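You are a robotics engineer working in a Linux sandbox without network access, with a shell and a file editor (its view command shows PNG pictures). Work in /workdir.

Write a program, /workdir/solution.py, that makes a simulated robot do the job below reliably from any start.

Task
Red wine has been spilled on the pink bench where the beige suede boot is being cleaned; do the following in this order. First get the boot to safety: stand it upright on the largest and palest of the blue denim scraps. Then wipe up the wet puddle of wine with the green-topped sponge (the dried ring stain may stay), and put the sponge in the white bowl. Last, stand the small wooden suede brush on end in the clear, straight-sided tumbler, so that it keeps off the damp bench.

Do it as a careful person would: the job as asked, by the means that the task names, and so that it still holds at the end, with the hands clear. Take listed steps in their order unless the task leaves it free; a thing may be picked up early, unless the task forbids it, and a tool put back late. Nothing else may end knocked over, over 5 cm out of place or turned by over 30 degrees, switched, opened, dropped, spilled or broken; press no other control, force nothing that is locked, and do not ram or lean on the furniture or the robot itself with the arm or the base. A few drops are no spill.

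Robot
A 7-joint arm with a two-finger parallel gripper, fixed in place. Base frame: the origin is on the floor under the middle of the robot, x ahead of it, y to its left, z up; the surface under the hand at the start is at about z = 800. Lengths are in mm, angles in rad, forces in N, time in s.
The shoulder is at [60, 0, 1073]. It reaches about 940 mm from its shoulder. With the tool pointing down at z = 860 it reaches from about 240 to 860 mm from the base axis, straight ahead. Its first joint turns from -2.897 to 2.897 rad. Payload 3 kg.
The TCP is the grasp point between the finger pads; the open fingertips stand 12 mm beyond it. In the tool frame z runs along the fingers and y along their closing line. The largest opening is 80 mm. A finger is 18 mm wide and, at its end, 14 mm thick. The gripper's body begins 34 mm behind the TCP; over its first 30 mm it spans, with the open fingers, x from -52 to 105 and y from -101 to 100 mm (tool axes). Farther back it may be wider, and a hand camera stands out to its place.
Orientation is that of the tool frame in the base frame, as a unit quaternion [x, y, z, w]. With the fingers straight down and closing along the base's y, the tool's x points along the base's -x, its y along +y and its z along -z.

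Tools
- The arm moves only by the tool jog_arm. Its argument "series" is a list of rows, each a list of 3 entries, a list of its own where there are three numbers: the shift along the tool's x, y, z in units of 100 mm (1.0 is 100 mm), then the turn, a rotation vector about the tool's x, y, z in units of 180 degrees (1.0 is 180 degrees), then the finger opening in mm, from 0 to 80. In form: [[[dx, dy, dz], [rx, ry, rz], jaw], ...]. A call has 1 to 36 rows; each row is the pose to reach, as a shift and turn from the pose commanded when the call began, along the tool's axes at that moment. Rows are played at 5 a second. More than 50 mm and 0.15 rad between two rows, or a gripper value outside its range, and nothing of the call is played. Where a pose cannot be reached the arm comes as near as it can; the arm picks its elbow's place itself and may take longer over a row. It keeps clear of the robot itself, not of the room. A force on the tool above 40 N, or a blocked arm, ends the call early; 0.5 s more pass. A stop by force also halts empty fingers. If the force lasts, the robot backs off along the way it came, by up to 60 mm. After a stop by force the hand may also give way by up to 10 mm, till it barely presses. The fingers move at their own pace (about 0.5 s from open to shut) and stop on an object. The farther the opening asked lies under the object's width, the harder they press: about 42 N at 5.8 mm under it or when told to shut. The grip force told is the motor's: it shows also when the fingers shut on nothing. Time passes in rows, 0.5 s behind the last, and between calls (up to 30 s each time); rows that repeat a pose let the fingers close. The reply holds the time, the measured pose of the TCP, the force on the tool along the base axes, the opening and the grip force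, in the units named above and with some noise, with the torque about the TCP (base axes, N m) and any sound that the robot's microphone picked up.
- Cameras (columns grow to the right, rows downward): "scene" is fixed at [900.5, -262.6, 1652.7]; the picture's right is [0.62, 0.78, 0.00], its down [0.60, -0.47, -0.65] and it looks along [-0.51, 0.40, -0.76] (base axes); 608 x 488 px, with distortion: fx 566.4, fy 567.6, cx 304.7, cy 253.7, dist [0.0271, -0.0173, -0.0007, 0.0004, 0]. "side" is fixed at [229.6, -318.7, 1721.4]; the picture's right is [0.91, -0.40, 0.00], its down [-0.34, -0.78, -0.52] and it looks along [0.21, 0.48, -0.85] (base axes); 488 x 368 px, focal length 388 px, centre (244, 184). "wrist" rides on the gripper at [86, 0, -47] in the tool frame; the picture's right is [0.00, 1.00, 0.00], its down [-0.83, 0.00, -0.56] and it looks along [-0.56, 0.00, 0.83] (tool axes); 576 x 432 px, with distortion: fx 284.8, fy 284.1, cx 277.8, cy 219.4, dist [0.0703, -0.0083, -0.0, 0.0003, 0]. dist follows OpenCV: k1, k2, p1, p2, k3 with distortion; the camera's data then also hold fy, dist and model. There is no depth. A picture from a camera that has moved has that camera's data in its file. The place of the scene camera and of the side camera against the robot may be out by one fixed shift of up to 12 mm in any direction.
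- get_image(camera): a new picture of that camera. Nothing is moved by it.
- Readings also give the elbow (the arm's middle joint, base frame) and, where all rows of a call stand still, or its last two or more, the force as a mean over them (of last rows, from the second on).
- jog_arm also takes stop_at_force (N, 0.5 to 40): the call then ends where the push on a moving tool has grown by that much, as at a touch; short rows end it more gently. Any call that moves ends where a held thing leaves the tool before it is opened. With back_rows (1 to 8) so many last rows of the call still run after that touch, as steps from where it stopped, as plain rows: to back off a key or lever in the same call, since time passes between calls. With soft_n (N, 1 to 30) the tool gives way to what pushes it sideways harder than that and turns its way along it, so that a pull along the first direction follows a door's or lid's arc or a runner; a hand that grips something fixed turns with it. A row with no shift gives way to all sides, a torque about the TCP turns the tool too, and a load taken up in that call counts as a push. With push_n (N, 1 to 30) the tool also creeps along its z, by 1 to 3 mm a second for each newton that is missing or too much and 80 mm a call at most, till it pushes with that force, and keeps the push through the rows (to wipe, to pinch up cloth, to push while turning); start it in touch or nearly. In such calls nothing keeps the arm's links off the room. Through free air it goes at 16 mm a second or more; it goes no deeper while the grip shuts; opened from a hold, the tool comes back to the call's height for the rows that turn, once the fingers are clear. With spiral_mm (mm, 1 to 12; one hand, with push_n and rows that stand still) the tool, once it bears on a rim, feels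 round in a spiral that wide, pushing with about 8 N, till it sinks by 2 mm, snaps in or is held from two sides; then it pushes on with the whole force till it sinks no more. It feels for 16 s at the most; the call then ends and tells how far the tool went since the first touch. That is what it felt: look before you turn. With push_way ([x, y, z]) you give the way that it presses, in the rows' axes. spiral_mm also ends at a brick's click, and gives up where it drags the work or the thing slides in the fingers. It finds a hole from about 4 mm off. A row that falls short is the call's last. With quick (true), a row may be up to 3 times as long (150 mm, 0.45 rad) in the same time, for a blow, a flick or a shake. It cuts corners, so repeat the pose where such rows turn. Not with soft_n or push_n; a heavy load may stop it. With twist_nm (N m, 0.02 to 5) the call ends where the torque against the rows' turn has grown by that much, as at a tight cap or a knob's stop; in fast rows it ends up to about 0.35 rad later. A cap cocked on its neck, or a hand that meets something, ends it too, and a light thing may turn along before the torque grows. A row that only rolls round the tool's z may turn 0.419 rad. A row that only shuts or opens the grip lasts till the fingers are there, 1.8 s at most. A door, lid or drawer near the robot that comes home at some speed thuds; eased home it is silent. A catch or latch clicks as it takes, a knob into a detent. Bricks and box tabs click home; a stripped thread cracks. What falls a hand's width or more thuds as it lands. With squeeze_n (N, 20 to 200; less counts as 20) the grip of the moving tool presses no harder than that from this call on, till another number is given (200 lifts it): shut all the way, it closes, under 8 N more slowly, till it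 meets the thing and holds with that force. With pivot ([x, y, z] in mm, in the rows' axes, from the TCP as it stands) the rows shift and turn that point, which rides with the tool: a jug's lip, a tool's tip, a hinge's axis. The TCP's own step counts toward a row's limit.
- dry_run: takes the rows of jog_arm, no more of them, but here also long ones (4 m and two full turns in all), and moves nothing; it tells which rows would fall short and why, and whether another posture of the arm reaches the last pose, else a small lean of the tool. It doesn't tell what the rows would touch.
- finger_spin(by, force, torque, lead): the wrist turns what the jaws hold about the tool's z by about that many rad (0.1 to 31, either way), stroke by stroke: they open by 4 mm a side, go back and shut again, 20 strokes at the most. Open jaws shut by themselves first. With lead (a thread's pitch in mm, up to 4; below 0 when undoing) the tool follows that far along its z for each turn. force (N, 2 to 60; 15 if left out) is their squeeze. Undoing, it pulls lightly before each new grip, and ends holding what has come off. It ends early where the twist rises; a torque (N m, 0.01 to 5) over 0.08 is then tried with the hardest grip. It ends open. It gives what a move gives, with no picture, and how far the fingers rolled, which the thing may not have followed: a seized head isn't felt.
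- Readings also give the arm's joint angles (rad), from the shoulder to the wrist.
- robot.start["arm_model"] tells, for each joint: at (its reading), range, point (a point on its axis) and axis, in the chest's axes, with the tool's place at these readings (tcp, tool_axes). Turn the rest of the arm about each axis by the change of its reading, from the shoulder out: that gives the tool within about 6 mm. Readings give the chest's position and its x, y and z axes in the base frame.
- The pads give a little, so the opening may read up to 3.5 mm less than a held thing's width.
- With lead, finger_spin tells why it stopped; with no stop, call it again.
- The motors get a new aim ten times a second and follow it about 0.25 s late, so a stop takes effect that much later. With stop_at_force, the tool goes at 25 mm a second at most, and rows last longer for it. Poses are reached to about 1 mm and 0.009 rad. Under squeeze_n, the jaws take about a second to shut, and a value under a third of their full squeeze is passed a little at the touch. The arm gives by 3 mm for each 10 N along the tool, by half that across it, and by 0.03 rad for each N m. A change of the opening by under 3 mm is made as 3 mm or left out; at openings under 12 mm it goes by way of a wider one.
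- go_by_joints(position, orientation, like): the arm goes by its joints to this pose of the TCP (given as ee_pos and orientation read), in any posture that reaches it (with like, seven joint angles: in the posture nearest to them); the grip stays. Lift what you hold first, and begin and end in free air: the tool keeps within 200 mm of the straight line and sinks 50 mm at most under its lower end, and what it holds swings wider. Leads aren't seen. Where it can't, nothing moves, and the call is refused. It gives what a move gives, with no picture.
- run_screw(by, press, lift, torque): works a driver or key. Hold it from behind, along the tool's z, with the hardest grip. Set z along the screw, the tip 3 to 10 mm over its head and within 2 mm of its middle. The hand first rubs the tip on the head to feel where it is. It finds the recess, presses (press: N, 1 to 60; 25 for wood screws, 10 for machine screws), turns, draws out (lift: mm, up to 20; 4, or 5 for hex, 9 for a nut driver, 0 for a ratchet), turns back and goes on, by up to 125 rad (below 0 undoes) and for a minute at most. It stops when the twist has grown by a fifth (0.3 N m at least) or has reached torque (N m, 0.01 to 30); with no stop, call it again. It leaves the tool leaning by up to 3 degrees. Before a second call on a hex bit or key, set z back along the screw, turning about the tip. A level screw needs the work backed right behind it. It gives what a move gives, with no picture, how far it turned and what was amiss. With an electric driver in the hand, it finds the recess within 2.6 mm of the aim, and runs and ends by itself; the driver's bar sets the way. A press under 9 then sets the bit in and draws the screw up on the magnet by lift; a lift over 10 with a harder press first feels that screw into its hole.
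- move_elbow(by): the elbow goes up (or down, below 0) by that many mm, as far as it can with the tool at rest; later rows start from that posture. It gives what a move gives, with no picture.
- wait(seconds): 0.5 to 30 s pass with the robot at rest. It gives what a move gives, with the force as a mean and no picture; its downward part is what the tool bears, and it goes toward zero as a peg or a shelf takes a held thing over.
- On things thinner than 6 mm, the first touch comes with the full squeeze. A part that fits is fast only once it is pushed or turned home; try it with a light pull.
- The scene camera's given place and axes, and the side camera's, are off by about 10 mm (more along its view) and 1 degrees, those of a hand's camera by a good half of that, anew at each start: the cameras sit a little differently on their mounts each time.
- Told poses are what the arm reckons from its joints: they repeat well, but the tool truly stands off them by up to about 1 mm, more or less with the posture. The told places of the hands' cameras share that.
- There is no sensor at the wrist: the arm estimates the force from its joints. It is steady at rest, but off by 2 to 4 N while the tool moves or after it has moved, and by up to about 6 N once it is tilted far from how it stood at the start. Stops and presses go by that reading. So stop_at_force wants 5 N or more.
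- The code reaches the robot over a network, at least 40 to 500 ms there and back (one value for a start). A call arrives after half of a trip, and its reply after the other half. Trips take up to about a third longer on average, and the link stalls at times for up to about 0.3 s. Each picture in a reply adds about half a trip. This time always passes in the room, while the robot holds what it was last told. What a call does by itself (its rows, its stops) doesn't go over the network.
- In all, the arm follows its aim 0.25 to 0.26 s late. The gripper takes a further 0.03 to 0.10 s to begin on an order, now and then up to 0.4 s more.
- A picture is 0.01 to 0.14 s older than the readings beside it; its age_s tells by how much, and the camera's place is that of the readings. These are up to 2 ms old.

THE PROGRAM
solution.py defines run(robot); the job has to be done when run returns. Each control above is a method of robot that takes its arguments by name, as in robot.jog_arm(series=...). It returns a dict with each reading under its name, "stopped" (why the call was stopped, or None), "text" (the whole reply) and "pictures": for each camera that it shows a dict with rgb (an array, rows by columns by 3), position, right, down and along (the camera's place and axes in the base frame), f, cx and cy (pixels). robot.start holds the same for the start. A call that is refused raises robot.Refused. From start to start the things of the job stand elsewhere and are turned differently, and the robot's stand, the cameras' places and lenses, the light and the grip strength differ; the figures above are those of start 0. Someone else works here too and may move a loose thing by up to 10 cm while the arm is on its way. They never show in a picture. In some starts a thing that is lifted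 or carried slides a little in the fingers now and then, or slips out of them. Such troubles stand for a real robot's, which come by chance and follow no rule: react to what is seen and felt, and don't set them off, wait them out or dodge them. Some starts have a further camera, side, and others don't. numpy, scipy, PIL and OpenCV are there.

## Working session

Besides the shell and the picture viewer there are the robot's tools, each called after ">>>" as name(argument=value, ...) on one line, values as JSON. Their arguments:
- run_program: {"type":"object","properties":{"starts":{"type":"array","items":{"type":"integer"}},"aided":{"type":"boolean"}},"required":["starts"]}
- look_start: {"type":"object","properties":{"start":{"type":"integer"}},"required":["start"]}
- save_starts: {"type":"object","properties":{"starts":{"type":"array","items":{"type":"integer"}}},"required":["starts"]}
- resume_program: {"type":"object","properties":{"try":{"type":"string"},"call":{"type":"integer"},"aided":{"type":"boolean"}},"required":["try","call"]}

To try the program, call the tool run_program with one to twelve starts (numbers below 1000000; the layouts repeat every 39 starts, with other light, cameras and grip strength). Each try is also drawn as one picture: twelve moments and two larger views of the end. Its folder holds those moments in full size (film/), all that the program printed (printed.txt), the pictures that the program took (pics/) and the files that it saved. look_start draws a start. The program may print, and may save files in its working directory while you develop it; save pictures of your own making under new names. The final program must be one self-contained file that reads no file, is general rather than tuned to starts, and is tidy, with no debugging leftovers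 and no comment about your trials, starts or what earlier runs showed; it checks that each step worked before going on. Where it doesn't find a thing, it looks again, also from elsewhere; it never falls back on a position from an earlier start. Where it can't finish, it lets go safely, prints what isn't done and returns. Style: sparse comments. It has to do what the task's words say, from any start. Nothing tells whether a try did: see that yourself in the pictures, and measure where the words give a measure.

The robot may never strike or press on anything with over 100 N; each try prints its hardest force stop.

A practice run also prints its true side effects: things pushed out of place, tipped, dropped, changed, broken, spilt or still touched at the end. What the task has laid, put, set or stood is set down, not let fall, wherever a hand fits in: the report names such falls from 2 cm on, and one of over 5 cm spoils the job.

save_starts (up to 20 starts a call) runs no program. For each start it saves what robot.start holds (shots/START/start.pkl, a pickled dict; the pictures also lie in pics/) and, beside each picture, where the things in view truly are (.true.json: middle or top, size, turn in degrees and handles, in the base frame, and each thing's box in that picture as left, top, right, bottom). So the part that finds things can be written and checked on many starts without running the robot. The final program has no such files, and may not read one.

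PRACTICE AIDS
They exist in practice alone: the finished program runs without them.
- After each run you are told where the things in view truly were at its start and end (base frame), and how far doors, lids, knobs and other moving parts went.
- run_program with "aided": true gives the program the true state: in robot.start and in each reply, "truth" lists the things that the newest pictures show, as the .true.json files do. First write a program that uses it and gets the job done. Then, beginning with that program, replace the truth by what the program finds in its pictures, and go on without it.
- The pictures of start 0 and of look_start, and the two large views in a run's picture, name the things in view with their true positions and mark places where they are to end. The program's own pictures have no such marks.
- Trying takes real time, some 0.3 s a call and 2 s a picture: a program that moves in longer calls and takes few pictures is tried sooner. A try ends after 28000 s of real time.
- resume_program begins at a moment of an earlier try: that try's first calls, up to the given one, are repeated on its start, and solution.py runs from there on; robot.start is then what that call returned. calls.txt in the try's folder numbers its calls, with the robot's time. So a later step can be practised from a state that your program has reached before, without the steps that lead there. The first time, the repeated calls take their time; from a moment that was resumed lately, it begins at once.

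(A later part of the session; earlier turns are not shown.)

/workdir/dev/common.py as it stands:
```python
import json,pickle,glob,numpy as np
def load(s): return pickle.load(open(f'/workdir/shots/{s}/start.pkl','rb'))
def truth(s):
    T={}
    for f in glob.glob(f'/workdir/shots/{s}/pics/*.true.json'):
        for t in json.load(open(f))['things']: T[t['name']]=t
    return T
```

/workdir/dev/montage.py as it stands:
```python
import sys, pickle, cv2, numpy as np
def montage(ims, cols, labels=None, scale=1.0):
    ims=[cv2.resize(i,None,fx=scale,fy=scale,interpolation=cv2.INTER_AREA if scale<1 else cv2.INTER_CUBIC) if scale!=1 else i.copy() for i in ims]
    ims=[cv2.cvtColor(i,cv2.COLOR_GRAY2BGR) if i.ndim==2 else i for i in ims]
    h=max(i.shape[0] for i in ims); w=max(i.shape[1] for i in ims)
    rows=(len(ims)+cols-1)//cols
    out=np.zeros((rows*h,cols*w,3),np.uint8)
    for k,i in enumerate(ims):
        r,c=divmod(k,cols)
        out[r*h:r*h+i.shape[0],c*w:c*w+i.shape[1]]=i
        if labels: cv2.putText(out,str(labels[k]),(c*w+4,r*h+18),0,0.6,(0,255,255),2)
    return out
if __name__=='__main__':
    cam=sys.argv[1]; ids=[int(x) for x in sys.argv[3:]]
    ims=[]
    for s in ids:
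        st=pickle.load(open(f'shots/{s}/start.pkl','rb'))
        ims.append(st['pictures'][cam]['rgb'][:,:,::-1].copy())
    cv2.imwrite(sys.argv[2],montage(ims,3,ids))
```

```bash
cd /workdir && cat src/c_arm.py && cat src/a_geometry.py
```

```text
# ---------------------------------------------------------------- the arm

class Trouble(Exception):
    """A step did not go as planned."""


class NoWay(Trouble):
    """Every way that was thought of is blocked or out of reach."""


def worry(gap):
    """The cost of passing within a gap of something."""
    return np.inf if gap < 4 else max(60 / gap - 60 / AMPLE, 0)


def choose(options, strain):
    """The best of (cost, option) pairs; the strain is worked out only where it can matter."""
    lowest, best = np.inf, None
    for count, (cost, option) in enumerate(sorted(options, key=lambda pair: pair[0])):
        if cost >= lowest - 0.01 * count:
            break
        total = cost + strain(option)
        if total < lowest:
            lowest, best = total, option
    if best is None:
        raise NoWay("there is no clear way for the arm")
    return best


def glide(A, B, step=40.0, bulge=0.0, long_way=False):
    """Poses from A to B, turning about the vertical and bowing sideways by the bulge."""
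    spin = wrap(heading_of(B) - heading_of(A))
    spin -= 2 * np.pi * np.sign(spin) * long_way
    lean = turn_between(frame(turn=(0, 0, spin)) @ A, B)
    chord = B[:3, 3] - A[:3, 3]
    side = bulge * np.cross(chord, (0, 0, 1)) / max(norm(chord), 1)
    count = int(max(np.hypot(norm(chord), np.pi * bulge) / step, (abs(spin) + norm(lean)) / (0.003 * step))) + 1
    poses = []
    for s in np.linspace(0, 1, count + 1)[1:]:
        poses.append(frame(turn=(0, 0, spin * s)) @ A @ frame(turn=lean * s))
        poses[-1][:3, 3] = A[:3, 3] + chord * s + side * np.sin(np.pi * s)
    return poses


def through(poses, step=40.0):
    return [T for A, B in zip(poses, poses[1:]) for T in glide(A, B, step)]


def at_least(T, z):
    return raised(T, max(z - T[2, 3], 0))


def overhead(T):
    """An easy pose in the free air, near to straight above T."""
    place = SHOULDER + unit(bearing(T[:2, 3])) * np.clip(radius(T[:2, 3]), 360, 680)
    return hand((*place, max(T[2, 3], FREE_AIR)), heading_of(T))


class Chain:
    """The arm's joints, to tell beforehand which ways it can go."""
    POLE = np.array([-176.0, 162.0])

    def __init__(self, start):
        model, chest = start["arm_model"], np.array(start["chest position"], float)
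        self.at, (self.low, self.high) = np.array(model["at"]), np.array(model["range"]).T
        self.points = np.array(model["point"]) + chest
        self.axes = np.array(model["axis"]) / norm(model["axis"], axis=1, keepdims=True)
        self.tool = frame(np.array(model["tcp"]) + chest)
        self.tool[:3, :3] = np.array(model["tool_axes"]).T

    def forward(self, q):
        T, points, axes = np.eye(4), [], []
        for point, axis, angle in zip(self.points, self.axes, q - self.at):
            points.append(apply(T, point))
            axes.append(T[:3, :3] @ axis)
            joint = frame(turn=axis * angle)
            joint[:3, 3] = point - joint[:3, :3] @ point
            T = T @ joint
        return T @ self.tool, np.array(points), np.array(axes)

    def solve(self, goal, q):
        for _ in range(25):
            T, points, axes = self.forward(q)
            error = np.r_[(goal - T)[:3, 3] / 300, cv2.Rodrigues(goal[:3, :3] @ T[:3, :3].T)[0].ravel()]
            if norm(error) < 0.01:
                return q
            J = np.vstack([np.cross(axes, T[:3, 3] - points).T / 300, axes.T])
            q = q + J.T @ np.linalg.solve(J @ J.T + 1e-3 * np.eye(6), error * min(1, 0.4 / norm(error)))
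            q = np.clip(q, self.low, self.high)
        return None

    def posture(self, T, swivel=0.0):
        """Joint angles with the elbow up, for a pose with the fingers about down."""
        azimuth = bearing(T[:2, 3])
        middle = (self.low[6] + self.high[6]) / 2
        roll = np.clip(wrap(azimuth - heading_of(T) - middle) + middle, self.low[6], self.high[6])
        return self.solve(T, np.array([azimuth - swivel, 0, swivel, 2.0, 0, 1.1, roll]))

    def room(self, q, poses, obstacles):
        """The least room, in mm or hundredths of a radian, that joints and links have along the poses."""
        least = AMPLE
        for T in poses:
            q = None if q is None else self.solve(T, q)
            if q is None:
                return 0.0
            _, points, axes = self.forward(q)
            forearm = np.linspace(points[3], points[4], 7)
            plate = forearm[4:] + np.outer((40, 60, 70), axes[5])
            links = np.vstack([forearm, plate, points[6], T[:3, 3] - 70 * T[:3, 2]])
            column = np.minimum(links[3:], (np.inf, np.inf, points[0, 2])) * (0, 0, 1) + (*SHOULDER, 0)
            least = min(least, 100 * min((q - self.low).min(), (self.high - q).min(), q[3] - 0.4),
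                        norm(links[:, :2] - self.POLE, axis=1).min() - 125,
                        norm(links[3:] - column, axis=1).min() - 180,
                        obstacles.query(links[:-1], distance_upper_bound=70 + AMPLE)[0].min() - 70)
            if least < 4:
                break
        return least


class Arm:
    def __init__(self, robot):
        self.robot, self.chain, self.jaw = robot, Chain(robot.start), 80.0
        self.note(robot.start)

    def note(self, reply):
        self.pose = frame(reply["ee_pos"])
        self.pose[:3, :3] = Rotation.from_quat(reply["orientation"]).as_matrix()
        self.q = np.array(reply["joint angles"], float)
        self.width, self.squeeze = reply["grip_width"], reply["grasp_force"]
        return reply.get("stopped")

    def rows(self, poses):
        return [[(apply(inv(self.pose), T[:3, 3]) / 100).tolist(), (turn_between(self.pose, T) / np.pi).tolist(),
                 self.jaw] for T in poses]

    def play(self, poses, **options):
        """Follow the poses; the reason if the robot stopped on the way."""
        while poses:
            count = sum(1 for _ in itertools.takewhile(lambda T: apart(self.pose, T)[1] < 2.8, poses[:36]))
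            stopped = self.note(self.robot.jog_arm(series=self.rows(poses[:count]), **options))
            if stopped:
                return stopped
            distance, angle = apart(self.pose, poses[count - 1])
            if distance > 7 or angle > 0.08:
                return "the arm fell short"
            poses = poses[count:]
        return None

    def follow(self, poses):
        stopped = self.play(poses)
        if stopped:
            raise Trouble(stopped)

    def move(self, *goals, step=40.0):
        self.follow(through([self.pose, *goals], step))

    def touch(self, goal, force):
        """Go slowly to the goal or till something pushes back; how far short of it the hand is."""
        stopped = self.play(glide(self.pose, goal, 4.0)[:-1] + [goal], stop_at_force=force)
        if stopped and "force" not in stopped:
            raise Trouble(stopped)
        return apart(self.pose, goal)[0]

    def grip(self, jaw):
        self.jaw = float(jaw)
        for _ in range(4):
            if not self.note(self.robot.jog_arm(series=self.rows([self.pose] * 3))):
                break

    def rise(self):
        if self.pose[2, 3] < TALLEST + 15:
            self.play(glide(self.pose, at_least(self.pose, TALLEST + 20)))
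        if self.pose[2, 3] < FREE_AIR - 5:
            self.play(glide(self.pose, overhead(self.pose)))

    def swing(self, goal, q):
        """Go through the free air to a pose, in the posture q."""
        self.rise()
        try:
            self.note(self.robot.go_by_joints(position=goal[:3, 3].tolist(), like=q.tolist(),
                                              orientation=Rotation.from_matrix(goal[:3, :3]).as_quat().tolist()))
        except self.robot.Refused:
            self.follow(glide(self.pose, goal, long_way=abs(q[6] - q[0] - self.q[6] + self.q[0]) > np.pi))

"""Stand the boot on the pale denim, wipe up the wine, bowl the sponge, stand the brush in the tumbler."""
import contextlib
import functools
import itertools

import cv2
import numpy as np
from scipy import ndimage
from scipy.spatial import cKDTree
from scipy.spatial.transform import Rotation

BENCH = 800.0
SHOULDER = np.array([60.0, 0.0])
CAMERA = np.array([86.0, 0.0, -47.0])
REACH = 930.0
TALLEST = 990.0
FREE_AIR = 1100.0
AMPLE = 35.0
PINK = (0.39, 0.15, 4.95)
inv = np.linalg.inv
norm = np.linalg.norm


# ---------------------------------------------------------------- geometry

def frame(shift=(0, 0, 0), turn=(0, 0, 0)):
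    T = np.eye(4)
    T[:3, :3] = cv2.Rodrigues(np.asarray(turn, float))[0]
    T[:3, 3] = shift
    return T


def on_bench(xy, yaw=0.0, height=0.0):
    return frame((xy[0], xy[1], BENCH + height), (0, 0, yaw))


def hand(place, heading, tilt=0.0):
    """Fingers down, camera looking towards heading; a positive tilt swings the fingers that way."""
    return frame(place, (0, 0, heading)) @ frame(turn=(0, np.pi - tilt, 0))


def raised(T, height):
    return frame((0, 0, height)) @ T


def apply(T, points):
    return points @ T[:3, :3].T + T[:3, 3]


def turn_between(A, B):
    return Rotation.from_matrix(A[:3, :3].T @ B[:3, :3]).as_rotvec()


def apart(A, B):
    return norm(A[:3, 3] - B[:3, 3]), norm(turn_between(A, B))


def wrap(angle):
    return (angle + np.pi) % (2 * np.pi) - np.pi


def heading_of(T):
    return np.arctan2(-T[0, 1], T[1, 1])


def unit(angle):
    return np.array([np.cos(angle), np.sin(angle)])


def bearing(xy):
    return np.arctan2(xy[1] - SHOULDER[1], xy[0] - SHOULDER[0])


def radius(xy):
    return norm(np.asarray(xy)[..., :2] - SHOULDER, axis=-1)


def lattice(*axes):
    return np.stack(np.meshgrid(*axes, indexing="ij"), -1).astype(float)


def box_distance(points, centre, half, rounding=0.0):
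    d = np.abs(points - centre) - (np.asarray(half) - rounding)
    return norm(np.maximum(d, 0), axis=-1) + np.minimum(d.max(-1), 0) - rounding


def gradient(distance, points):
    g = np.stack([distance(points + e) - distance(points - e) for e in np.eye(3) * 0.7], -1)
    return g / np.maximum(norm(g, axis=-1, keepdims=True), 1e-6)


class Solid:
    """A shape given by its signed distance, with points on its skin in convex pieces."""
    flat = False

    def __init__(self, distance, low, high, step=6.0, piece=1000.0):
        self.distance = distance
        self.centre = (np.array(low) + high) / 2
        self.span = norm(np.array(high) - low) / 2
        points = lattice(*[np.arange(a - step / 2, b + step, step) for a, b in zip(low, high)]).reshape(-1, 3)
        points = points[np.abs(distance(points)) < 0.6 * step]
        for _ in range(2):
            points = points - gradient(distance, points) * distance(points)[:, None]
        self.points = points
        cells = np.floor((points[:, ::2] - np.array(low)[::2] + 1) / piece)
        self.pieces = [points[(np.abs(points[:, ::2] - np.array(low)[::2] + 1 - (cell + 0.5) * piece)
                               < piece / 2 + step).all(1)] for cell in np.unique(np.maximum(cells, 0), axis=0)]

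    def graze(self, origins, rays):
        """Where each ray passes deepest through the shape, or nearest to it."""
        t = np.einsum("ij,ij->i", self.centre - origins, rays)
        for width in (self.span, self.span / 10):
            ts = t[:, None] + np.linspace(-width, width, 21)
            d = self.distance(origins[:, None] + ts[..., None] * rays[:, None])
            t = ts[np.arange(len(t)), d.argmin(1)]
        return origins + t[:, None] * rays


class Flat:
    """A level rectangle with rounded corners, or a disc."""
    flat = True

    def __init__(self, half, rounding, height):
        self.half, self.rounding, self.height = np.array(half, float), rounding, height
        self.centre, self.span = np.array([0, 0, height]), norm(half)
        ring = unit(np.linspace(0.01, 2 * np.pi, 48)).T
        outline = ring * rounding + np.sign(ring) * (self.half - rounding)
        self.points = np.c_[outline, np.full(len(ring), height)]
        self.pieces = [self.points]

    def distance(self, points):
        return box_distance(points[..., :2], 0, self.half, self.rounding)

    def graze(self, origins, rays):
        return origins + rays * ((self.height - origins[:, 2]) / np.minimum(rays[:, 2], -1e-3))[:, None]


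def block(low, high, rounding, step=5.0):
    centre, half = (np.array(low) + high) / 2, (np.array(high) - low) / 2
    return Solid(lambda p: box_distance(p, centre, half, rounding), low, high, step)


def turned(foot, top, height):
    def distance(p):
        r = foot + (top - foot) * np.sqrt(np.clip(p[..., 2] / height, 0, 1))
        return np.maximum(norm(p[..., :2], axis=-1) - r, np.abs(p[..., 2] - height / 2) - height / 2)
    return Solid(distance, (-top, -top, 0), (top, top, height), 8.0)


# The boot's level sections, toe towards +x: height, back, front, half width, widening towards the toe.
BOOT_SECTIONS = np.array([
    [0, 0, 112, 44, -0.27], [8, -19, 122, 44, -0.32], [16, -26, 122, 44, -0.34], [28, -37, 118, 44, -0.34],
    [42, -53, 103, 42, -0.29], [55, -114, 77, 34, 0.05], [70, -116, 45, 36, 0.07], [85, -117, 22, 37, 0.14],
    [100, -118, 11, 34, 0.06], [120, -117, -1, 34, 0.05], [150, -110, -8, 35, 0.04], [160, -108, -6, 38, 0.03],
    [186, -114, 0, 44, 0]])


def boot_shape():
    corner, step = np.array([-160.0, -84.0, -39.0]), 2.0
    grid = lattice(np.arange(161), np.arange(85), np.arange(134)) * step + corner
    x, y, z = np.moveaxis(grid, -1, 0)
    back, front, half, taper = (np.interp(z, BOOT_SECTIONS[:, 0], column) for column in BOOT_SECTIONS.T[1:])
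    along = np.clip((2 * x - back - front) / (front - back), -1.5, 1.5)
    inside = np.abs(along) ** 2.3 + np.abs(y / (half * (1 + taper * along))) ** 2.3 < 1
    inside |= box_distance(grid, (-84, 0, 20), (23, 19, 45), 10) < 0
    inside &= (z > 0) & (z < BOOT_SECTIONS[-1, 0])
    field = np.where(inside, 0.5 - ndimage.distance_transform_edt(inside),
                     ndimage.distance_transform_edt(~inside) - 0.5)
    field = ndimage.gaussian_filter(field * step, 0.8)

    def distance(p):
        index = (p - corner) / step
        within = np.clip(index, 0, np.array(field.shape) - 1)
        near = ndimage.map_coordinates(field, np.moveaxis(within, -1, 0), order=1)
        return near + 0.8 * step * norm(index - within, axis=-1)
    return Solid(distance, (-122, -48, 0), (122, 48, 188), 8.0, 30.0)


def hand_boxes(jaw):
    """Low and high corners, in the tool frame: four boxes for the fingers, then the rest of the hand."""
    w = jaw / 2
    return np.array([
        [[-9, w, -12], [9, w + 14, 12]], [[-9, -w - 14, -12], [9, -w, 12]],
        [[-11, w, -36], [11, w + 26, -12]], [[-11, -w - 26, -36], [11, -w, -12]],
        [[-22, -102, -70], [22, 102, -34]], [[-32, -102, -126], [32, 102, -70]],
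        [[-54, -16, -104], [-20, 16, -60]], [[72, -17, -76], [110, 17, -34]], [[30, -8, -105], [80, 8, -58]],
        [[-46, -46, -290], [46, 46, -100]], [[-32, -92, -150], [32, 0, -100]]], float)


def corners(boxes):
    return np.stack([boxes[:, pick, range(3)] for pick in itertools.product((0, 1), repeat=3)], 1)


@functools.cache
def hand_points(jaw):
    """Points on the skin of the fingers, and of the rest of the hand."""
    skins = []
    for low, high in hand_boxes(jaw):
        points = lattice(*[np.linspace(a, b, int((b - a) / 15) + 2) for a, b in zip(low, high)]).reshape(-1, 3)
        skins.append(points[((points == low) | (points == high)).any(1)])
    return np.vstack(skins[:4]), np.vstack(skins[4:])
```

```bash
cd /workdir && cat dev/off.py && cat src/z_dev.py && cat build.sh && ls runs | tail -15 && cat runs/018_start115/trace.txt | cut -c1-160 | head -150
```

```text
"""offline helpers: source without the dev section, logs as Views"""
import sys,pickle,glob,json,time
sys.path.insert(0,'/workdir/dev')
exec(''.join(open(f).read() for f in sorted(glob.glob('/workdir/src/[a-d]_*.py'))))
from montage import montage
from common import truth,load
from lp import pics
np.set_printoptions(precision=1,suppress=True,linewidth=200)
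cv2.setNumThreads(1)
def trace(*a): pass
def tool(p):
    T=frame(p['ee'][0]); T[:3,:3]=p['ee'][1]; return T
class Fake:
    def __init__(s,n): s.start=load(n%39)
def runs(*pats): return sorted(sum([glob.glob('/workdir/runs/'+a+'*') for a in pats],[]),key=lambda d:(d.split('_')[0],int(d.split('start')[1])))
def number(d): return int(d.split('start')[1])
def mk(L,i,outline=True):
    p=L['pics'][i]; v=View(p,tool(p),p['w'],L['pink']); v.settle(np.eye(4) if L['mount'] is None else L['mount'],L['outline'] if outline else None); v.p=p
    v.bgr=cv2.undistort(np.ascontiguousarray(p['rgb'][...,::-1]),v.K,np.array(p['dist'],float)); v.T={t['name']:t for t in p['truth'] or []}
    return v
def overlay(v,*masks):
    im=v.bgr.copy()
    for m,c in zip(masks,[(0,255,0),(255,0,255),(255,255,0),(0,255,255)]): im[m&~shrunk(m,1)]=c
    return im
def show(ims,cols,scale=0.6,labels=None): cv2.imwrite('/workdir/view/m.png',montage(ims,cols,labels,scale))
def worker(d,n=7):
    L=pics(d); w=Job(Fake(number(d))); w.mount,w.outline,w.pink=L['mount'],L['outline'],L['pink']
    V=[mk(L,i) for i in range(n)]; w.settle(V)
    for t in w.things: w.spot(t,V)
    return w,V,L
def topmap(V,C,centre=None,half=520,step=2.4):
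    g=Grid(centre,half,step); im=np.stack([sum(v.from_above(v.bgr[...,c]*v.seen,g) for v in V)/np.maximum(sum(v.from_above(v.seen,g) for v in V),1e-3) for c in range(3)],-1).astype(np.uint8)
    px=lambda p:np.round((p[...,:2]-g.corner)/g.step).astype(np.int32)
    for c in C[np.argsort(C[:,2])]: cv2.circle(im,tuple(int(a) for a in px(c)),1,tuple(int(x) for x in cv2.applyColorMap(np.uint8([[min(255,(c[2]-800)*255/200)]]),cv2.COLORMAP_JET)[0,0]),-1)
    return im,px


# ================================================================ development only
import pickle, time, traceback
_F = None; _LOG = []; _T = {}; _now = [0.0]
_NAMES = {'boot': 'suede boot', 'sponge': 'sponge', 'bowl': 'white bowl', 'brush': 'suede brush', 'tumbler': 'tumbler', 'pale denim scrap': 'pale denim scrap', 'scrap': 'pale denim scrap'}
def _fmt(a):
    if isinstance(a, np.ndarray) and a.shape == (4, 4):
        return '<%s %s>' % (' '.join('%.1f' % x for x in a[:3, 3]), ' '.join('%.1f' % x for x in np.degrees(Rotation.from_matrix(a[:3, :3]).as_rotvec())))
    if isinstance(a, (float, np.floating)): return '%.2f' % a
    if isinstance(a, np.ndarray): return np.array2string(a, precision=2, suppress_small=True)
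    return str(a)
def trace(*a):
    if _F: print('%6.1f' % _now[0], *map(_fmt, a), file=_F, flush=True)
class _Spy:
    def __init__(s, robot): s._r = robot; s.start = robot.start; s.Refused = robot.Refused; s.last = robot.start; s.n = 0; s.truth(robot.start)
    def truth(s, o):
        for t in o.get('truth') or []:
            if t['name'] == 'mop sole': continue
            old = _T.get(t['name']); _T[t['name']] = t
            if old and norm(np.array(old['centre']) - t['centre']) > 6:
                trace('      ~truth', t['name'], old['centre'], '->', t['centre'], 'yaw', t.get('yaw'), 'tilt', t.get('tilt'))
    def __getattr__(s, name):
        def call(**kw):
            try: o = getattr(s._r, name)(**kw)
            except s.Refused as e:
                trace('  REFUSED', name, str(e)[:200]); raise
            s.n += 1; _now[0] = o.get('time_s', _now[0])
            if name == 'get_image':
                p = dict(o['pictures'][kw['camera']]); l = s.last
                p.update(ee=(np.array(l['ee_pos']), Rotation.from_quat(l['orientation']).as_matrix()), truth=o.get('truth'), cam=kw['camera'], w=l['grip_width'], t=_now[0], n=s.n, held=_J[0].held and _J[0].held.name, hold=_J[0].hold)
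                _LOG.append(p); trace('  #%d pic %d' % (s.n, len(_LOG) - 1), kw['camera'])
            elif name == 'dry_run': trace('  #%d dry' % s.n, str(o.get('would fall short'))[:150])
            else:
                s.last = o; T = frame(o['ee_pos']); T[:3, :3] = Rotation.from_quat(o['orientation']).as_matrix()
                trace('  #%d' % s.n, name[:3], len(kw.get('series', ())), *[f'{k}={v}' for k, v in kw.items() if k in ('stop_at_force', 'push_n')], np.round(o['ee_pos']).astype(int), 'h%d t%d' % (np.degrees(heading_of(T)), np.degrees(np.arccos(-T[2, 2].clip(-1, 1)))), 'F', o['force'], 'w', o['grip_width'], o['grasp_force'], 'q', np.round(o['joint angles'], 1), (o['stopped'] or '')[:70],
                      *[f'{k}={str(v)[:120]}' for k, v in o.items() if k not in ('stopped', 'text', 'time_s', 'ee_pos', 'orientation', 'force', 'wrist_torque', 'grip_width', 'grasp_force', 'joint angles', 'elbow', 'chest position', 'chest axes', 'truth', 'pictures', 'mean force', 'stops so far') and not k.startswith('joints allow')])
            s.truth(o)
            return o
        return call
_J = [None]
def _err(thing):
    t = _T.get(_NAMES.get(thing.name))
    if not t or thing.pose is None: return ''
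    return 'err %s yaw %s' % (np.round(thing.place[:2] - t['centre'][:2], 1), round(np.degrees(wrap(heading_of(thing.pose) - np.radians(t['yaw'])))) if 'yaw' in t and thing.name in ('boot', 'brush') else '')
def _wrap(cls, name, show):
    f = getattr(cls, name)
    def g(self, *a, **k):
        t = time.process_time()
        try: r = f(self, *a, **k)
        except Exception as e:
            trace('!!', name, type(e).__name__, str(e)[:100]); raise
        trace(name, *show(self, a, r), 'cpu %.1f' % (time.process_time() - t)); return r
    setattr(cls, name, g)
_wrap(Worker, 'spot', lambda s, a, r: (a[0].name, r, a[0].pose, _err(a[0]), 'm', a[0].pose is not None and a[0].match(s.sights(a[1], a[0]), a[0].pose)))
_wrap(Worker, 'watch', lambda s, a, r: (a[0].name, r))
_wrap(Worker, 'survey', lambda s, a, r: ('middle', np.degrees(s.middle), 'mount', s.mount, 'scrap', _err(s.scrap), s.scrap.face.half * 2, 'wine', s.wine.mean(0), len(s.wine) * 4, 'clutter', len(s.clutter)))
_wrap(Worker, 'carry', lambda s, a, r: ())
_wrap(Worker, 'reach_over', lambda s, a, r: (a[0].name,))
def _hold(s):
    t = _T.get(_NAMES[s.held.name]); P = s.arm.pose @ s.hold
    return (s.held.name, 'off', t and np.round(np.array(t['centre']) - apply(P, s.held.body.centre)), 'tilt', t and t.get('tilt'), 'w', s.arm.width, s.hold)
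_wrap(Worker, 'check_hold', lambda s, a, r: _hold(s))
_wrap(Worker, 'lower', lambda s, a, r: (r,))
_wrap(Worker, 'let_go', lambda s, a, r: ())
_wrap(Job, 'look_for_wine', lambda s, a, r: (len(s.wet),))
for _n in ('stand_boot', 'wipe', 'bowl_sponge', 'stand_brush'): _wrap(Job, _n, lambda s, a, r: ())
for _n in ('boot_stands', 'sponge_in_bowl', 'brush_in_tumbler'): _wrap(Job, _n, lambda s, a, r: (r,))
_calibrate = calibrate
def calibrate(views):
    r = _calibrate(views); trace('calibrate', len(views), *r); return r
_choose = choose
def choose(options, strain):
    n = [0]; res = {}
    def st(o): n[0] += 1; res[id(o)] = strain(o); return res[id(o)]
    t = time.process_time(); r = _choose(options, st)
    trace('   choose', len(options), 'evals', n[0], 'cost', [float(c) for c, o in options if o is r][0], 'strain', float(res[id(r)]), *[x for x in r if not isinstance(x, list)], 'cpu %.1f' % (time.process_time() - t)); return r
_init = Worker.__init__
def _init2(self, robot): _J[0] = self; _init(self, robot)
Worker.__init__ = _init2
_run = run
def run(robot):
    global _F
    _F = open('trace.txt', 'w'); cv2.setNumThreads(1)
    try: _run(_Spy(robot))
    except Exception:
        trace(traceback.format_exc()); print('CRASH', traceback.format_exc()[-200:])
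    j = _J[0]
    for p in _LOG: p['rgb'] = cv2.imencode('.png', np.ascontiguousarray(p['rgb']))[1]
    pickle.dump(dict(pics=_LOG, mount=j.mount, outline=j.outline, clutter=j.clutter, wine=j.wine, pink=j.pink), open('log.pkl', 'wb'))
#!/bin/sh
cd /workdir
if [ "$1" = final ]; then cat src/[a-d]_*.py > solution.py; else cat src/[a-d]_*.py src/z_dev.py > solution.py; fi
python3 -c "import solution"
017_start97
017_start98
017_start99
018_start101
018_start102
018_start103
018_start104
018_start105
018_start106
018_start107
018_start108
018_start110
018_start112
018_start114
018_start115
   3.0   #1 go_ 0 [ 332 -265 1260] h-44 t8 F [0.9, 0.2, -1.5] w 80.20 0.10 q [-0.7 -0.4 -0.   2.  -0.   1.7  0. ] 
   3.0   #2 pic 0 wrist
   5.0   #3 go_ 0 [ 437  -45 1260] h-7 t8 F [-0.1, -0.6, 0.7] w 80.20 0.10 q [-0.1 -0.4  0.   2.  -0.   1.7  0. ] 
   5.0   #4 pic 1 wrist
   7.1   #5 go_ 0 [ 388  192 1260] h30 t8 F [0.4, -1.4, -0.7] w 80.20 0.10 q [ 0.5 -0.4  0.   2.   0.   1.7 -0. ] 
   7.1   #6 pic 2 wrist
   9.5   #7 go_ 0 [ 628  137 1100] h-56 t25 F [-2.2, 0.1, -0.7] w 80.20 0.00 q [ 0.2  0.2 -0.1  1.7  0.4  1.5  1. ] 
   9.5   #8 pic 3 wrist
  11.8   #9 go_ 0 [ 648  195 1100] h18 t25 F [-0.9, -2.1, -0.9] w 80.20 0.10 q [0.3 0.6 0.  1.2 0.  1.9 0. ] 
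  11.8   #10 pic 4 wrist
  14.1   #11 go_ 0 [ 598  229 1100] h92 t25 F [1.4, -0.6, 1.0] w 80.20 0.10 q [ 0.4  0.2  0.1  1.7 -0.4  1.5 -1. ] 
  14.1   #12 pic 5 wrist
  16.8   #13 go_ 0 [ 552  190 1101] h167 t25 F [2.5, -0.2, 1.9] w 80.20 0.20 q [ 0.4 -0.2  0.   2.4 -0.4  0.7 -2.2] 
  16.8   #14 pic 6 wrist
  16.8 calibrate 7 <6.9 1.7 -1.5 -0.2 0.3 0.3> 1636
  16.8 spot boot True <586.1 -105.2 800.0 0.0 0.0 -34.2> err [ 0.1 -0.2] yaw 1 m 0.96 cpu 1.2
  16.8 spot sponge True <392.7 184.8 800.0 0.0 0.0 45.8> err [1.7 0.8] yaw  m 0.93 cpu 0.2
  16.8 spot bowl True <318.8 355.8 800.0 0.0 0.0 -0.0> err [ 0.8 -1.2] yaw  m 1.00 cpu 0.1
  16.8 spot brush True <435.8 -350.9 800.0 0.0 0.0 153.4> err [-0.2 -0.9] yaw -1 m 0.98 cpu 0.5
  16.8 spot tumbler True <382.5 -74.0 800.0 0.0 0.0 0.0> err [-0.5 -1. ] yaw  m 1.75 cpu 0.4
  16.8 survey middle -6.89 mount <6.9 1.7 -1.5 -0.2 0.3 0.3> scrap err [ 0.4 -0.4] yaw  [186.02 147.19] wine [400.66  48.73] 6208 clutter 3540 cpu 4.4
  16.8    choose 18 evals 2 cost 0.00 strain 0.11 <-7.0 0.0 168.0 -125.1 125.1 -4.7> 0 cpu 0.0
  22.9   #15 go_ 0 [ 580 -102 1100] h55 t0 F [-0.5, 0.4, 0.0] w 80.20 0.00 q [-0.1 -0.1 -0.1  2.1 -0.   1.1 -1.2] 
  23.9   #16 jog 2 [ 580 -100 1084] h56 t4 F [-0.7, -0.7, 2.0] w 52.10 0.00 q [-0.1 -0.1 -0.1  2.2 -0.1  1.  -1.1] 
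  23.9 reach_over boot cpu 0.0
  23.9   #17 pic 7 wrist
  23.9 spot boot True <585.5 -105.2 800.0 0.0 0.0 -35.3> err [-0.5 -0.2] yaw 0 m 1.00 cpu 0.0
  23.9 watch boot 2.62 cpu 0.1
  25.1   #18 jog 2 [ 581 -101 1007] h54 t4 F [-0.8, -0.4, 0.5] w 52.10 0.10 q [-0.1 -0.  -0.1  2.3 -0.   0.8 -1.1] 
  25.1   #19 pic 8 wrist
  25.1 spot boot True <585.7 -105.1 800.0 0.0 0.0 -34.8> err [-0.3 -0.1] yaw 0 m 0.99 cpu 0.0
  25.1 watch boot 1.12 cpu 0.1
  27.9   #20 jog 10 stop_at_force=10 [ 580 -101  968] h54 t4 F [0.6, 1.3, 3.2] w 52.10 0.10 q [-0.1  0.1 -0.1  2.3 -0.   0.7 -1.1] 
  27.9   #21 pic 9 wrist
  27.9 spot boot True <585.7 -105.3 800.0 0.0 0.0 -34.9> err [-0.3 -0.3] yaw 0 m 1.00 cpu 0.0
  27.9 watch boot 0.33 cpu 0.1
  29.6   #22 jog 3 [ 579 -101  968] h54 t4 F [-0.2, 1.3, 2.1] w 16.30 37.60 q [-0.1  0.1 -0.1  2.3 -0.   0.7 -1.1] 
  30.8   #23 jog 3 [ 579 -101 1013] h54 t4 F [0.4, -1.2, -4.6] w 16.00 38.10 q [-0.1 -0.  -0.1  2.3 -0.   0.8 -1.1] 
  30.8       ~truth suede boot [586.0, -105.0, 894.0] -> [585.0, -104.0, 938.0] yaw -34.00 tilt 0
  30.8 check_hold boot off [-0.  1. -0.] tilt 0 w 16.00 <0.1 5.4 168.5 124.6 -125.3 4.6> cpu 0.0
  30.8    choose 1200 evals 1 cost 0.72 strain 0.00 0 0 False cpu 0.0
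  33.9   #24 jog 12 [ 636  207 1012] h50 t4 F [0.4, -1.0, -3.1] w 15.60 37.90 q [ 0.2  0.2  0.1  1.9 -0.1  0.9 -0.4] 
  33.9       ~truth suede boot [585.0, -104.0, 938.0] -> [641.0, 203.0, 937.0] yaw -38.00 tilt 0
  33.9 check_hold boot off [-1.  0. -0.] tilt 0 w 15.60 <0.1 5.4 168.5 124.6 -125.3 4.6> cpu 0.0
  33.9 carry cpu 0.1
  34.7   #25 jog 1 [ 636  206 1006] h49 t4 F [0.6, 1.0, -0.8] w 16.00 38.30 q [ 0.2  0.2  0.1  1.9 -0.1  0.9 -0.4] 
  37.5   #26 jog 11 stop_at_force=6 [637 207 970] h49 t4 F [0.5, -0.7, -3.0] w 15.60 37.60 q [ 0.2  0.3  0.1  2.  -0.1  0.8 -0.4] stopped in row 11: the force o
  37.5       ~truth suede boot [641.0, 203.0, 931.0] -> [642.0, 203.0, 896.0] yaw -39.00 tilt 0
  37.5 lower 8.01 cpu 0.0
  39.2   #27 jog 3 [637 207 970] h49 t4 F [1.2, -0.8, 0.6] w 51.70 0.10 q [ 0.2  0.3  0.1  2.  -0.1  0.8 -0.4] 
  40.2   #28 jog 2 [ 636  207 1035] h49 t4 F [-0.4, -0.9, -1.4] w 51.70 0.00 q [ 0.2  0.2  0.1  1.9 -0.1  1.  -0.4] 
  40.2 stand_boot cpu 0.6
  41.2   #29 jog 2 [ 636  207 1100] h50 t0 F [2.4, 2.3, -0.6] w 51.70 0.00 q [ 0.2  0.2  0.1  1.8 -0.   1.2 -0.5] 
  42.6   #30 go_ 0 [ 601  240 1100] h93 t25 F [2.2, -0.4, 0.0] w 51.70 0.10 q [ 0.4  0.2  0.1  1.7 -0.4  1.5 -1. ] 
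  42.6   #31 pic 10 wrist
  46.3   #32 go_ 0 [ 633  148 1100] h-55 t25 F [-0.9, 0.2, 0.3] w 51.70 0.20 q [ 0.2  0.2 -0.1  1.7  0.4  1.5  1. ] 
  46.3   #33 pic 11 wrist
  46.3 spot boot True <641.3 203.1 800.0 0.0 0.0 -39.3> err [ 0.3 -0.9] yaw 0 m 0.98 cpu 0.0
  46.3 spot pale denim scrap True <642.3 202.8 800.0 0.0 0.0 5.7> err [-0.7 -0.2] yaw  m 0.98 cpu 0.0
  46.3 boot_stands True cpu 0.2
  46.3    choose 54 evals 5 cost 2.60 strain 0.39 <0.0 0.0 24.0 0.0 179.1 18.0> 0 cpu 0.0
  49.1   #34 go_ 0 [ 393  185 1100] h45 t0 F [2.5, -0.6, -0.7] w 51.70 0.10 q [ 0.5 -0.5  0.   2.5  0.   1.2 -0.3] 
  50.7   #35 jog 5 [393 185 954] h46 t11 F [-1.1, 0.6, 0.5] w 79.80 0.10 q [ 0.5 -0.3 -0.1  2.7  0.2  0.8 -0.5] 
  50.7 reach_over sponge cpu 0.1
  50.7   #36 pic 12 wrist
  50.7 spot sponge True <388.8 181.1 800.0 0.0 0.0 46.1> err [-2.2 -2.9] yaw  m 0.95 cpu 0.0
  50.7 watch sponge 5.64 cpu 0.1
  52.1   #37 jog 3 [388 181 864] h46 t11 F [-0.9, 0.2, 0.0] w 79.80 0.10 q [ 0.6 -0.  -0.1  2.8  0.4  0.5 -0.7] 
  52.1   #38 pic 13 wrist
  52.1 spot sponge True <389.0 180.2 800.0 0.0 0.0 46.7> err [-2.  -3.8] yaw  m 0.97 cpu 0.0
  52.1 watch sponge 1.38 cpu 0.1
  55.1   #39 jog 11 stop_at_force=10 [389 180 823] h46 t11 F [0.1, -1.7, 1.6] w 79.80 0.00 q [ 0.6  0.1 -0.1  2.7  0.5  0.4 -0.8] 
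  55.1   #40 pic 14 wrist
  55.1 spot sponge True <386.3 180.2 800.0 0.0 0.0 45.6> err [-4.7 -3.8] yaw  m 0.98 cpu 0.0
  55.1 watch sponge 3.69 cpu 0.1
  56.8   #41 jog 3 [390 180 824] h46 t11 F [0.0, -1.1, 3.6] w 33.80 9.10 q [ 0.6  0.1 -0.1  2.7  0.5  0.4 -0.8] stopped in row 3: the held thing left the tool; 
  58.0   #42 jog 3 [390 180 824] h46 t11 F [0.0, -0.7, 3.1] w 33.40 8.90 q [ 0.6  0.1 -0.1  2.7  0.5  0.4 -0.8] 
  59.0   #43 jog 2 [389 180 849] h46 t11 F [-0.9, -1.5, 0.7] w 33.40 8.20 q [ 0.6  0.  -0.1  2.7  0.4  0.5 -0.7] 
  59.0       ~truth sponge [390.0, 185.0, 817.0] -> [390.0, 185.0, 840.0] yaw None tilt None
  59.0 check_hold sponge off [ 2.  3. -1.] tilt None w 33.40 <0.2 0.5 24.4 -0.3 -180.0 0.0> cpu 0.0
  59.0    choose 720 evals 391 cost 33.78 strain 2.48 0 0 False cpu 7.8
  71.4   #44 jog 15 [450  50 849] h104 t0 F [-0.5, 1.9, -0.6] w 33.40 9.40 q [ 0.4  0.  -0.3  2.7  0.   0.4 -1.7] 
  71.4       ~truth sponge [390.0, 185.0, 840.0] -> [449.0, 54.0, 840.0] yaw None tilt None
  71.4 check_hold sponge off [-1.  5. -1.] tilt None w 33.40 <0.2 0.5 24.4 -0.3 -180.0 0.0> cpu 0.0
  71.4 carry cpu 8.1
  72.6   #45 jog 3 [451  49 823] h105 t0 F [-1.1, -0.3, 4.3] w 33.40 9.60 q [ 0.4  0.1 -0.2  2.7  0.1  0.3 -1.8] 
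  72.6       ~truth sponge [449.0, 54.0, 840.0] -> [450.0, 53.0, 818.0] yaw None tilt None
  79.2   #46 jog 30 [415  66 819] h104 t0 F [1.9, 0.4, 4.9] w 33.40 9.50 q [ 0.4  0.1 -0.2  2.8  0.1  0.2 -1.7] 
  79.2       ~truth sponge [450.0, 53.0, 818.0] -> [415.0, 70.0, 819.0] yaw None tilt None
  80.2   #47 jog 2 [413  65 845] h104 t0 F [-0.4, -0.5, -1.5] w 33.40 8.80 q [ 0.4 -0.  -0.3  2.9 -0.   0.3 -1.6] 
  80.2       ~truth sponge [415.0, 70.0, 819.0] -> [411.0, 69.0, 838.0] yaw None tilt None
  80.2 check_hold sponge off [-2.  5.  2.] tilt None w 33.40 <0.2 0.5 24.4 -0.3 -180.0 0.0> cpu 0.0
  80.2    choose 336 evals 39 cost -0.55 strain 1.78 -110.20 0 False cpu 0.3
  82.5   #48 jog 7 [380 126 971] h104 t17 F [1.7, -1.8, 0.1] w 33.40 9.60 q [ 0.4 -0.4  0.1  2.8 -0.4  0.9 -1.1] 
  82.5       ~truth sponge [411.0, 69.0, 838.0] -> [379.0, 127.0, 961.0] yaw None tilt None
  82.5 check_hold sponge off [-1.  4. -2.] tilt None w 33.40 <0.2 0.5 24.4 -0.3 -180.0 0.0> cpu 0.0
  82.5 carry cpu 0.3
  82.5   #49 pic 15 wrist
  82.5 look_for_wine 415 cpu 0.4
  82.5    choose 720 evals 424 cost 28.88 strain 5.16 0 0 False cpu 8.4
  94.8   #50 jog 11 [427  54 849] h119 t0 F [0.7, -0.7, 1.1] w 33.40 9.10 q [ 0.5 -0.  -0.4  2.8 -0.   0.3 -1.9] 
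  94.8       ~truth sponge [379.0, 127.0, 960.0] -> [424.0, 58.0, 840.0] yaw None tilt None
  94.8 check_hold sponge off [-3.  4. -0.] tilt None w 33.40 <0.2 0.5 24.4 -0.3 -180.0 0.0> cpu 0.0
  94.8 carry cpu 8.7
  96.1   #51 jog 3 [428  54 821] h119 t0 F [-1.1, 0.0, 6.5] w 33.40 9.90 q [ 0.5  0.1 -0.4  2.8  0.1  0.3 -2. ] 
  96.1       ~truth sponge [424.0, 58.0, 840.0] -> [425.0, 57.0, 818.0] yaw None tilt None
 102.7   #52 jog 30 [389  60 817] h119 t0 F [3.0, 3.3, 3.7] w 33.40 9.40 q [ 0.5  0.  -0.3  2.9  0.1  0.2 -2. ] 
 102.7       ~truth sponge [425.0, 57.0, 818.0] -> [388.0, 64.0, 818.0] yaw None tilt None
 103.7   #53 jog 2 [386  59 844] h119 t0 F [-0.6, 0.5, -0.4] w 33.40 9.90 q [ 0.5 -0.1 -0.3  2.9 -0.1  0.3 -1.9] 
 103.7       ~truth sponge [388.0, 64.0, 818.0] -> [385.0, 63.0, 839.0] yaw None tilt None
 103.7 check_hold sponge off [-1.  4.  3.] tilt None w 33.40 <0.2 0.5 24.4 -0.3 -180.0 0.0> cpu 0.0
 103.7    choose 336 evals 179 cost -0.28 strain 4.47 -56.00 0 False cpu 2.3
 108.3   #54 jog 8 [361 118 970] h120 t17 F [0.3, -0.9, 0.2] w 33.40 9.20 q [ 0.5 -0.6  0.   2.9 -0.4  0.8 -1.3] 
 108.3       ~truth sponge [385.0, 63.0, 839.0] -> [360.0, 119.0, 962.0] yaw None tilt None
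 108.3 check_hold sponge off [-2.  4. -0.] tilt None w 33.40 <0.2 0.5 24.4 -0.3 -180.0 0.0> cpu 0.0
 108.3 carry cpu 2.4
 108.3   #55 pic 16 wrist
 108.3 look_for_wine 193 cpu 2.4
 108.3 !! carry NoWay there is no clear way for the arm
 108.3 !! wipe NoWay there is no clear way for the arm
 121.3   #56 jog 1 [361 118 990] h120 t17 F [0.7, 1.7, 0.3] w 33.40 9.60 q [ 0.5 -0.6 -0.   2.9 -0.4  0.9 -1.3] 
 121.3       ~truth sponge [360.0, 119.0, 962.0] -> [360.0, 119.0, 982.0] yaw None tilt None
 121.3    choose 1980 evals 37 cost 2.81 strain 2.19 0 0 False cpu 0.6
 127.0   #57 jog 22 [ 660 -120  863] h46 t0 F [-0.2, -0.4, 1.4] w 33.40 9.70 q [ 0.1  0.5 -0.3  2.   0.2  0.7 -1.1] 
 127.0       ~truth sponge [360.0, 119.0, 982.0] -> [663.0, -117.0, 856.0] yaw None tilt None
 127.0 check_hold sponge off [3. 3. 1.] tilt None w 33.40 <0.2 0.5 24.4 -0.3 -180.0 0.0> cpu 0.0
 127.0 carry cpu 0.7
 130.2   #58 jog 12 stop_at_force=6 [ 661 -121  822] h46 t0 F [0.2, 0.1, 2.7] w 33.80 10.20 q [ 0.1  0.6 -0.3  2.   0.3  0.6 -1.2] stopped in row 12: the force 
 130.2       ~truth sponge [663.0, -117.0, 856.0] -> [663.0, -117.0, 818.0] yaw None tilt None
 130.2 lower 5.64 cpu 0.0
 131.8   #59 jog 3 [ 660 -120  822] h46 t0 F [0.7, -1.3, 0.3] w 79.40 0.00 q [ 0.1  0.6 -0.3  2.   0.3  0.6 -1.2] 
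 133.4   #60 jog 5 [ 660 -120 1010] h46 t0 F [1.1, 0.4, 1.0] w 79.40 0.20 q [ 0.1  0.3 -0.3  1.9  0.1  1.  -1.1] 
 134.6   #61 jog 3 [ 660 -120 1100] h46 t0 F [-0.1, 0.8, -1.2] w 79.40 0.10 q [ 0.1  0.2 -0.3  1.8  0.1  1.2 -1.1] 
 135.8   #62 jog 3 [ 660 -120 1100] h46 t0 F [0.0, 0.7, -1.0] w 79.40 0.10 q [ 0.1  0.2 -0.3  1.8  0.1  1.2 -1.1] 
 135.8 let_go cpu 0.7
 138.0   #63 go_ 0 [ 333 -265 1260] h-44 t8 F [1.0, -1.1, 0.1] w 79.40 0.10 q [-0.7 -0.4 -0.   2.  -0.   1.7  0. ] 
 138.0   #64 pic 17 wrist
 140.2   #65 go_ 0 [ 437  -45 1260] h-7 t8 F [-1.2, -1.2, 0.6] w 79.40 0.00 q [-0.1 -0.4  0.   2.   0.   1.7  0. ] 
 140.2   #66 pic 18 wrist
 142.1   #67 go_ 0 [ 388  193 1260] h30 t8 F [1.0, -0.8, -0.7] w 79.40 0.10 q [ 0.5 -0.4  0.   2.   0.   1.7 -0. ] 
 142.1   #68 pic 19 wrist
 142.1 spot boot True <641.8 202.8 800.0 0.0 0.0 -40.3> err [ 0.8 -1.2] yaw -1 m 0.95 cpu 0.1
 142.1 spot sponge True <663.1 -121.6 800.0 0.0 0.0 45.8> err [-1.9 -1.6] yaw  m 1.00 cpu 0.0
 142.1 spot bowl True <318.5 355.4 800.0 0.0 0.0 -0.0> err [ 0.5 -1.6] yaw  m 1.00 cpu 0.0
 142.1 spot brush True <435.7 -350.6 800.0 0.0 0.0 153.3> err [-0.3 -0.6] yaw -1 m 0.98 cpu 0.0
 142.1 spot tumbler True <383.0 -73.5 800.0 0.0 0.0 0.0> err [ 0.  -0.5] yaw  m 1.76 cpu 0.0
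 142.1    choose 54 evals 2 cost 0.00 strain 0.10 <0.0 0.0 24.0 0.0 180.0 0.0> 0 cpu 0.0
 144.8   #69 go_ 0 [ 663 -122 1100] h45 t0 F [0.9, 0.6, 0.8] w 79.40 0.00 q [-0.2  0.2 -0.   1.8  0.   1.2 -1. ] 
 146.4   #70 jog 5 [ 664 -121  955] h45 t0 F [-1.1, -1.3, 1.3] w 79.40 0.00 q [-0.2  0.3 -0.   1.9  0.   0.9 -1. ] 
 146.4 reach_over sponge cpu 0.0
```

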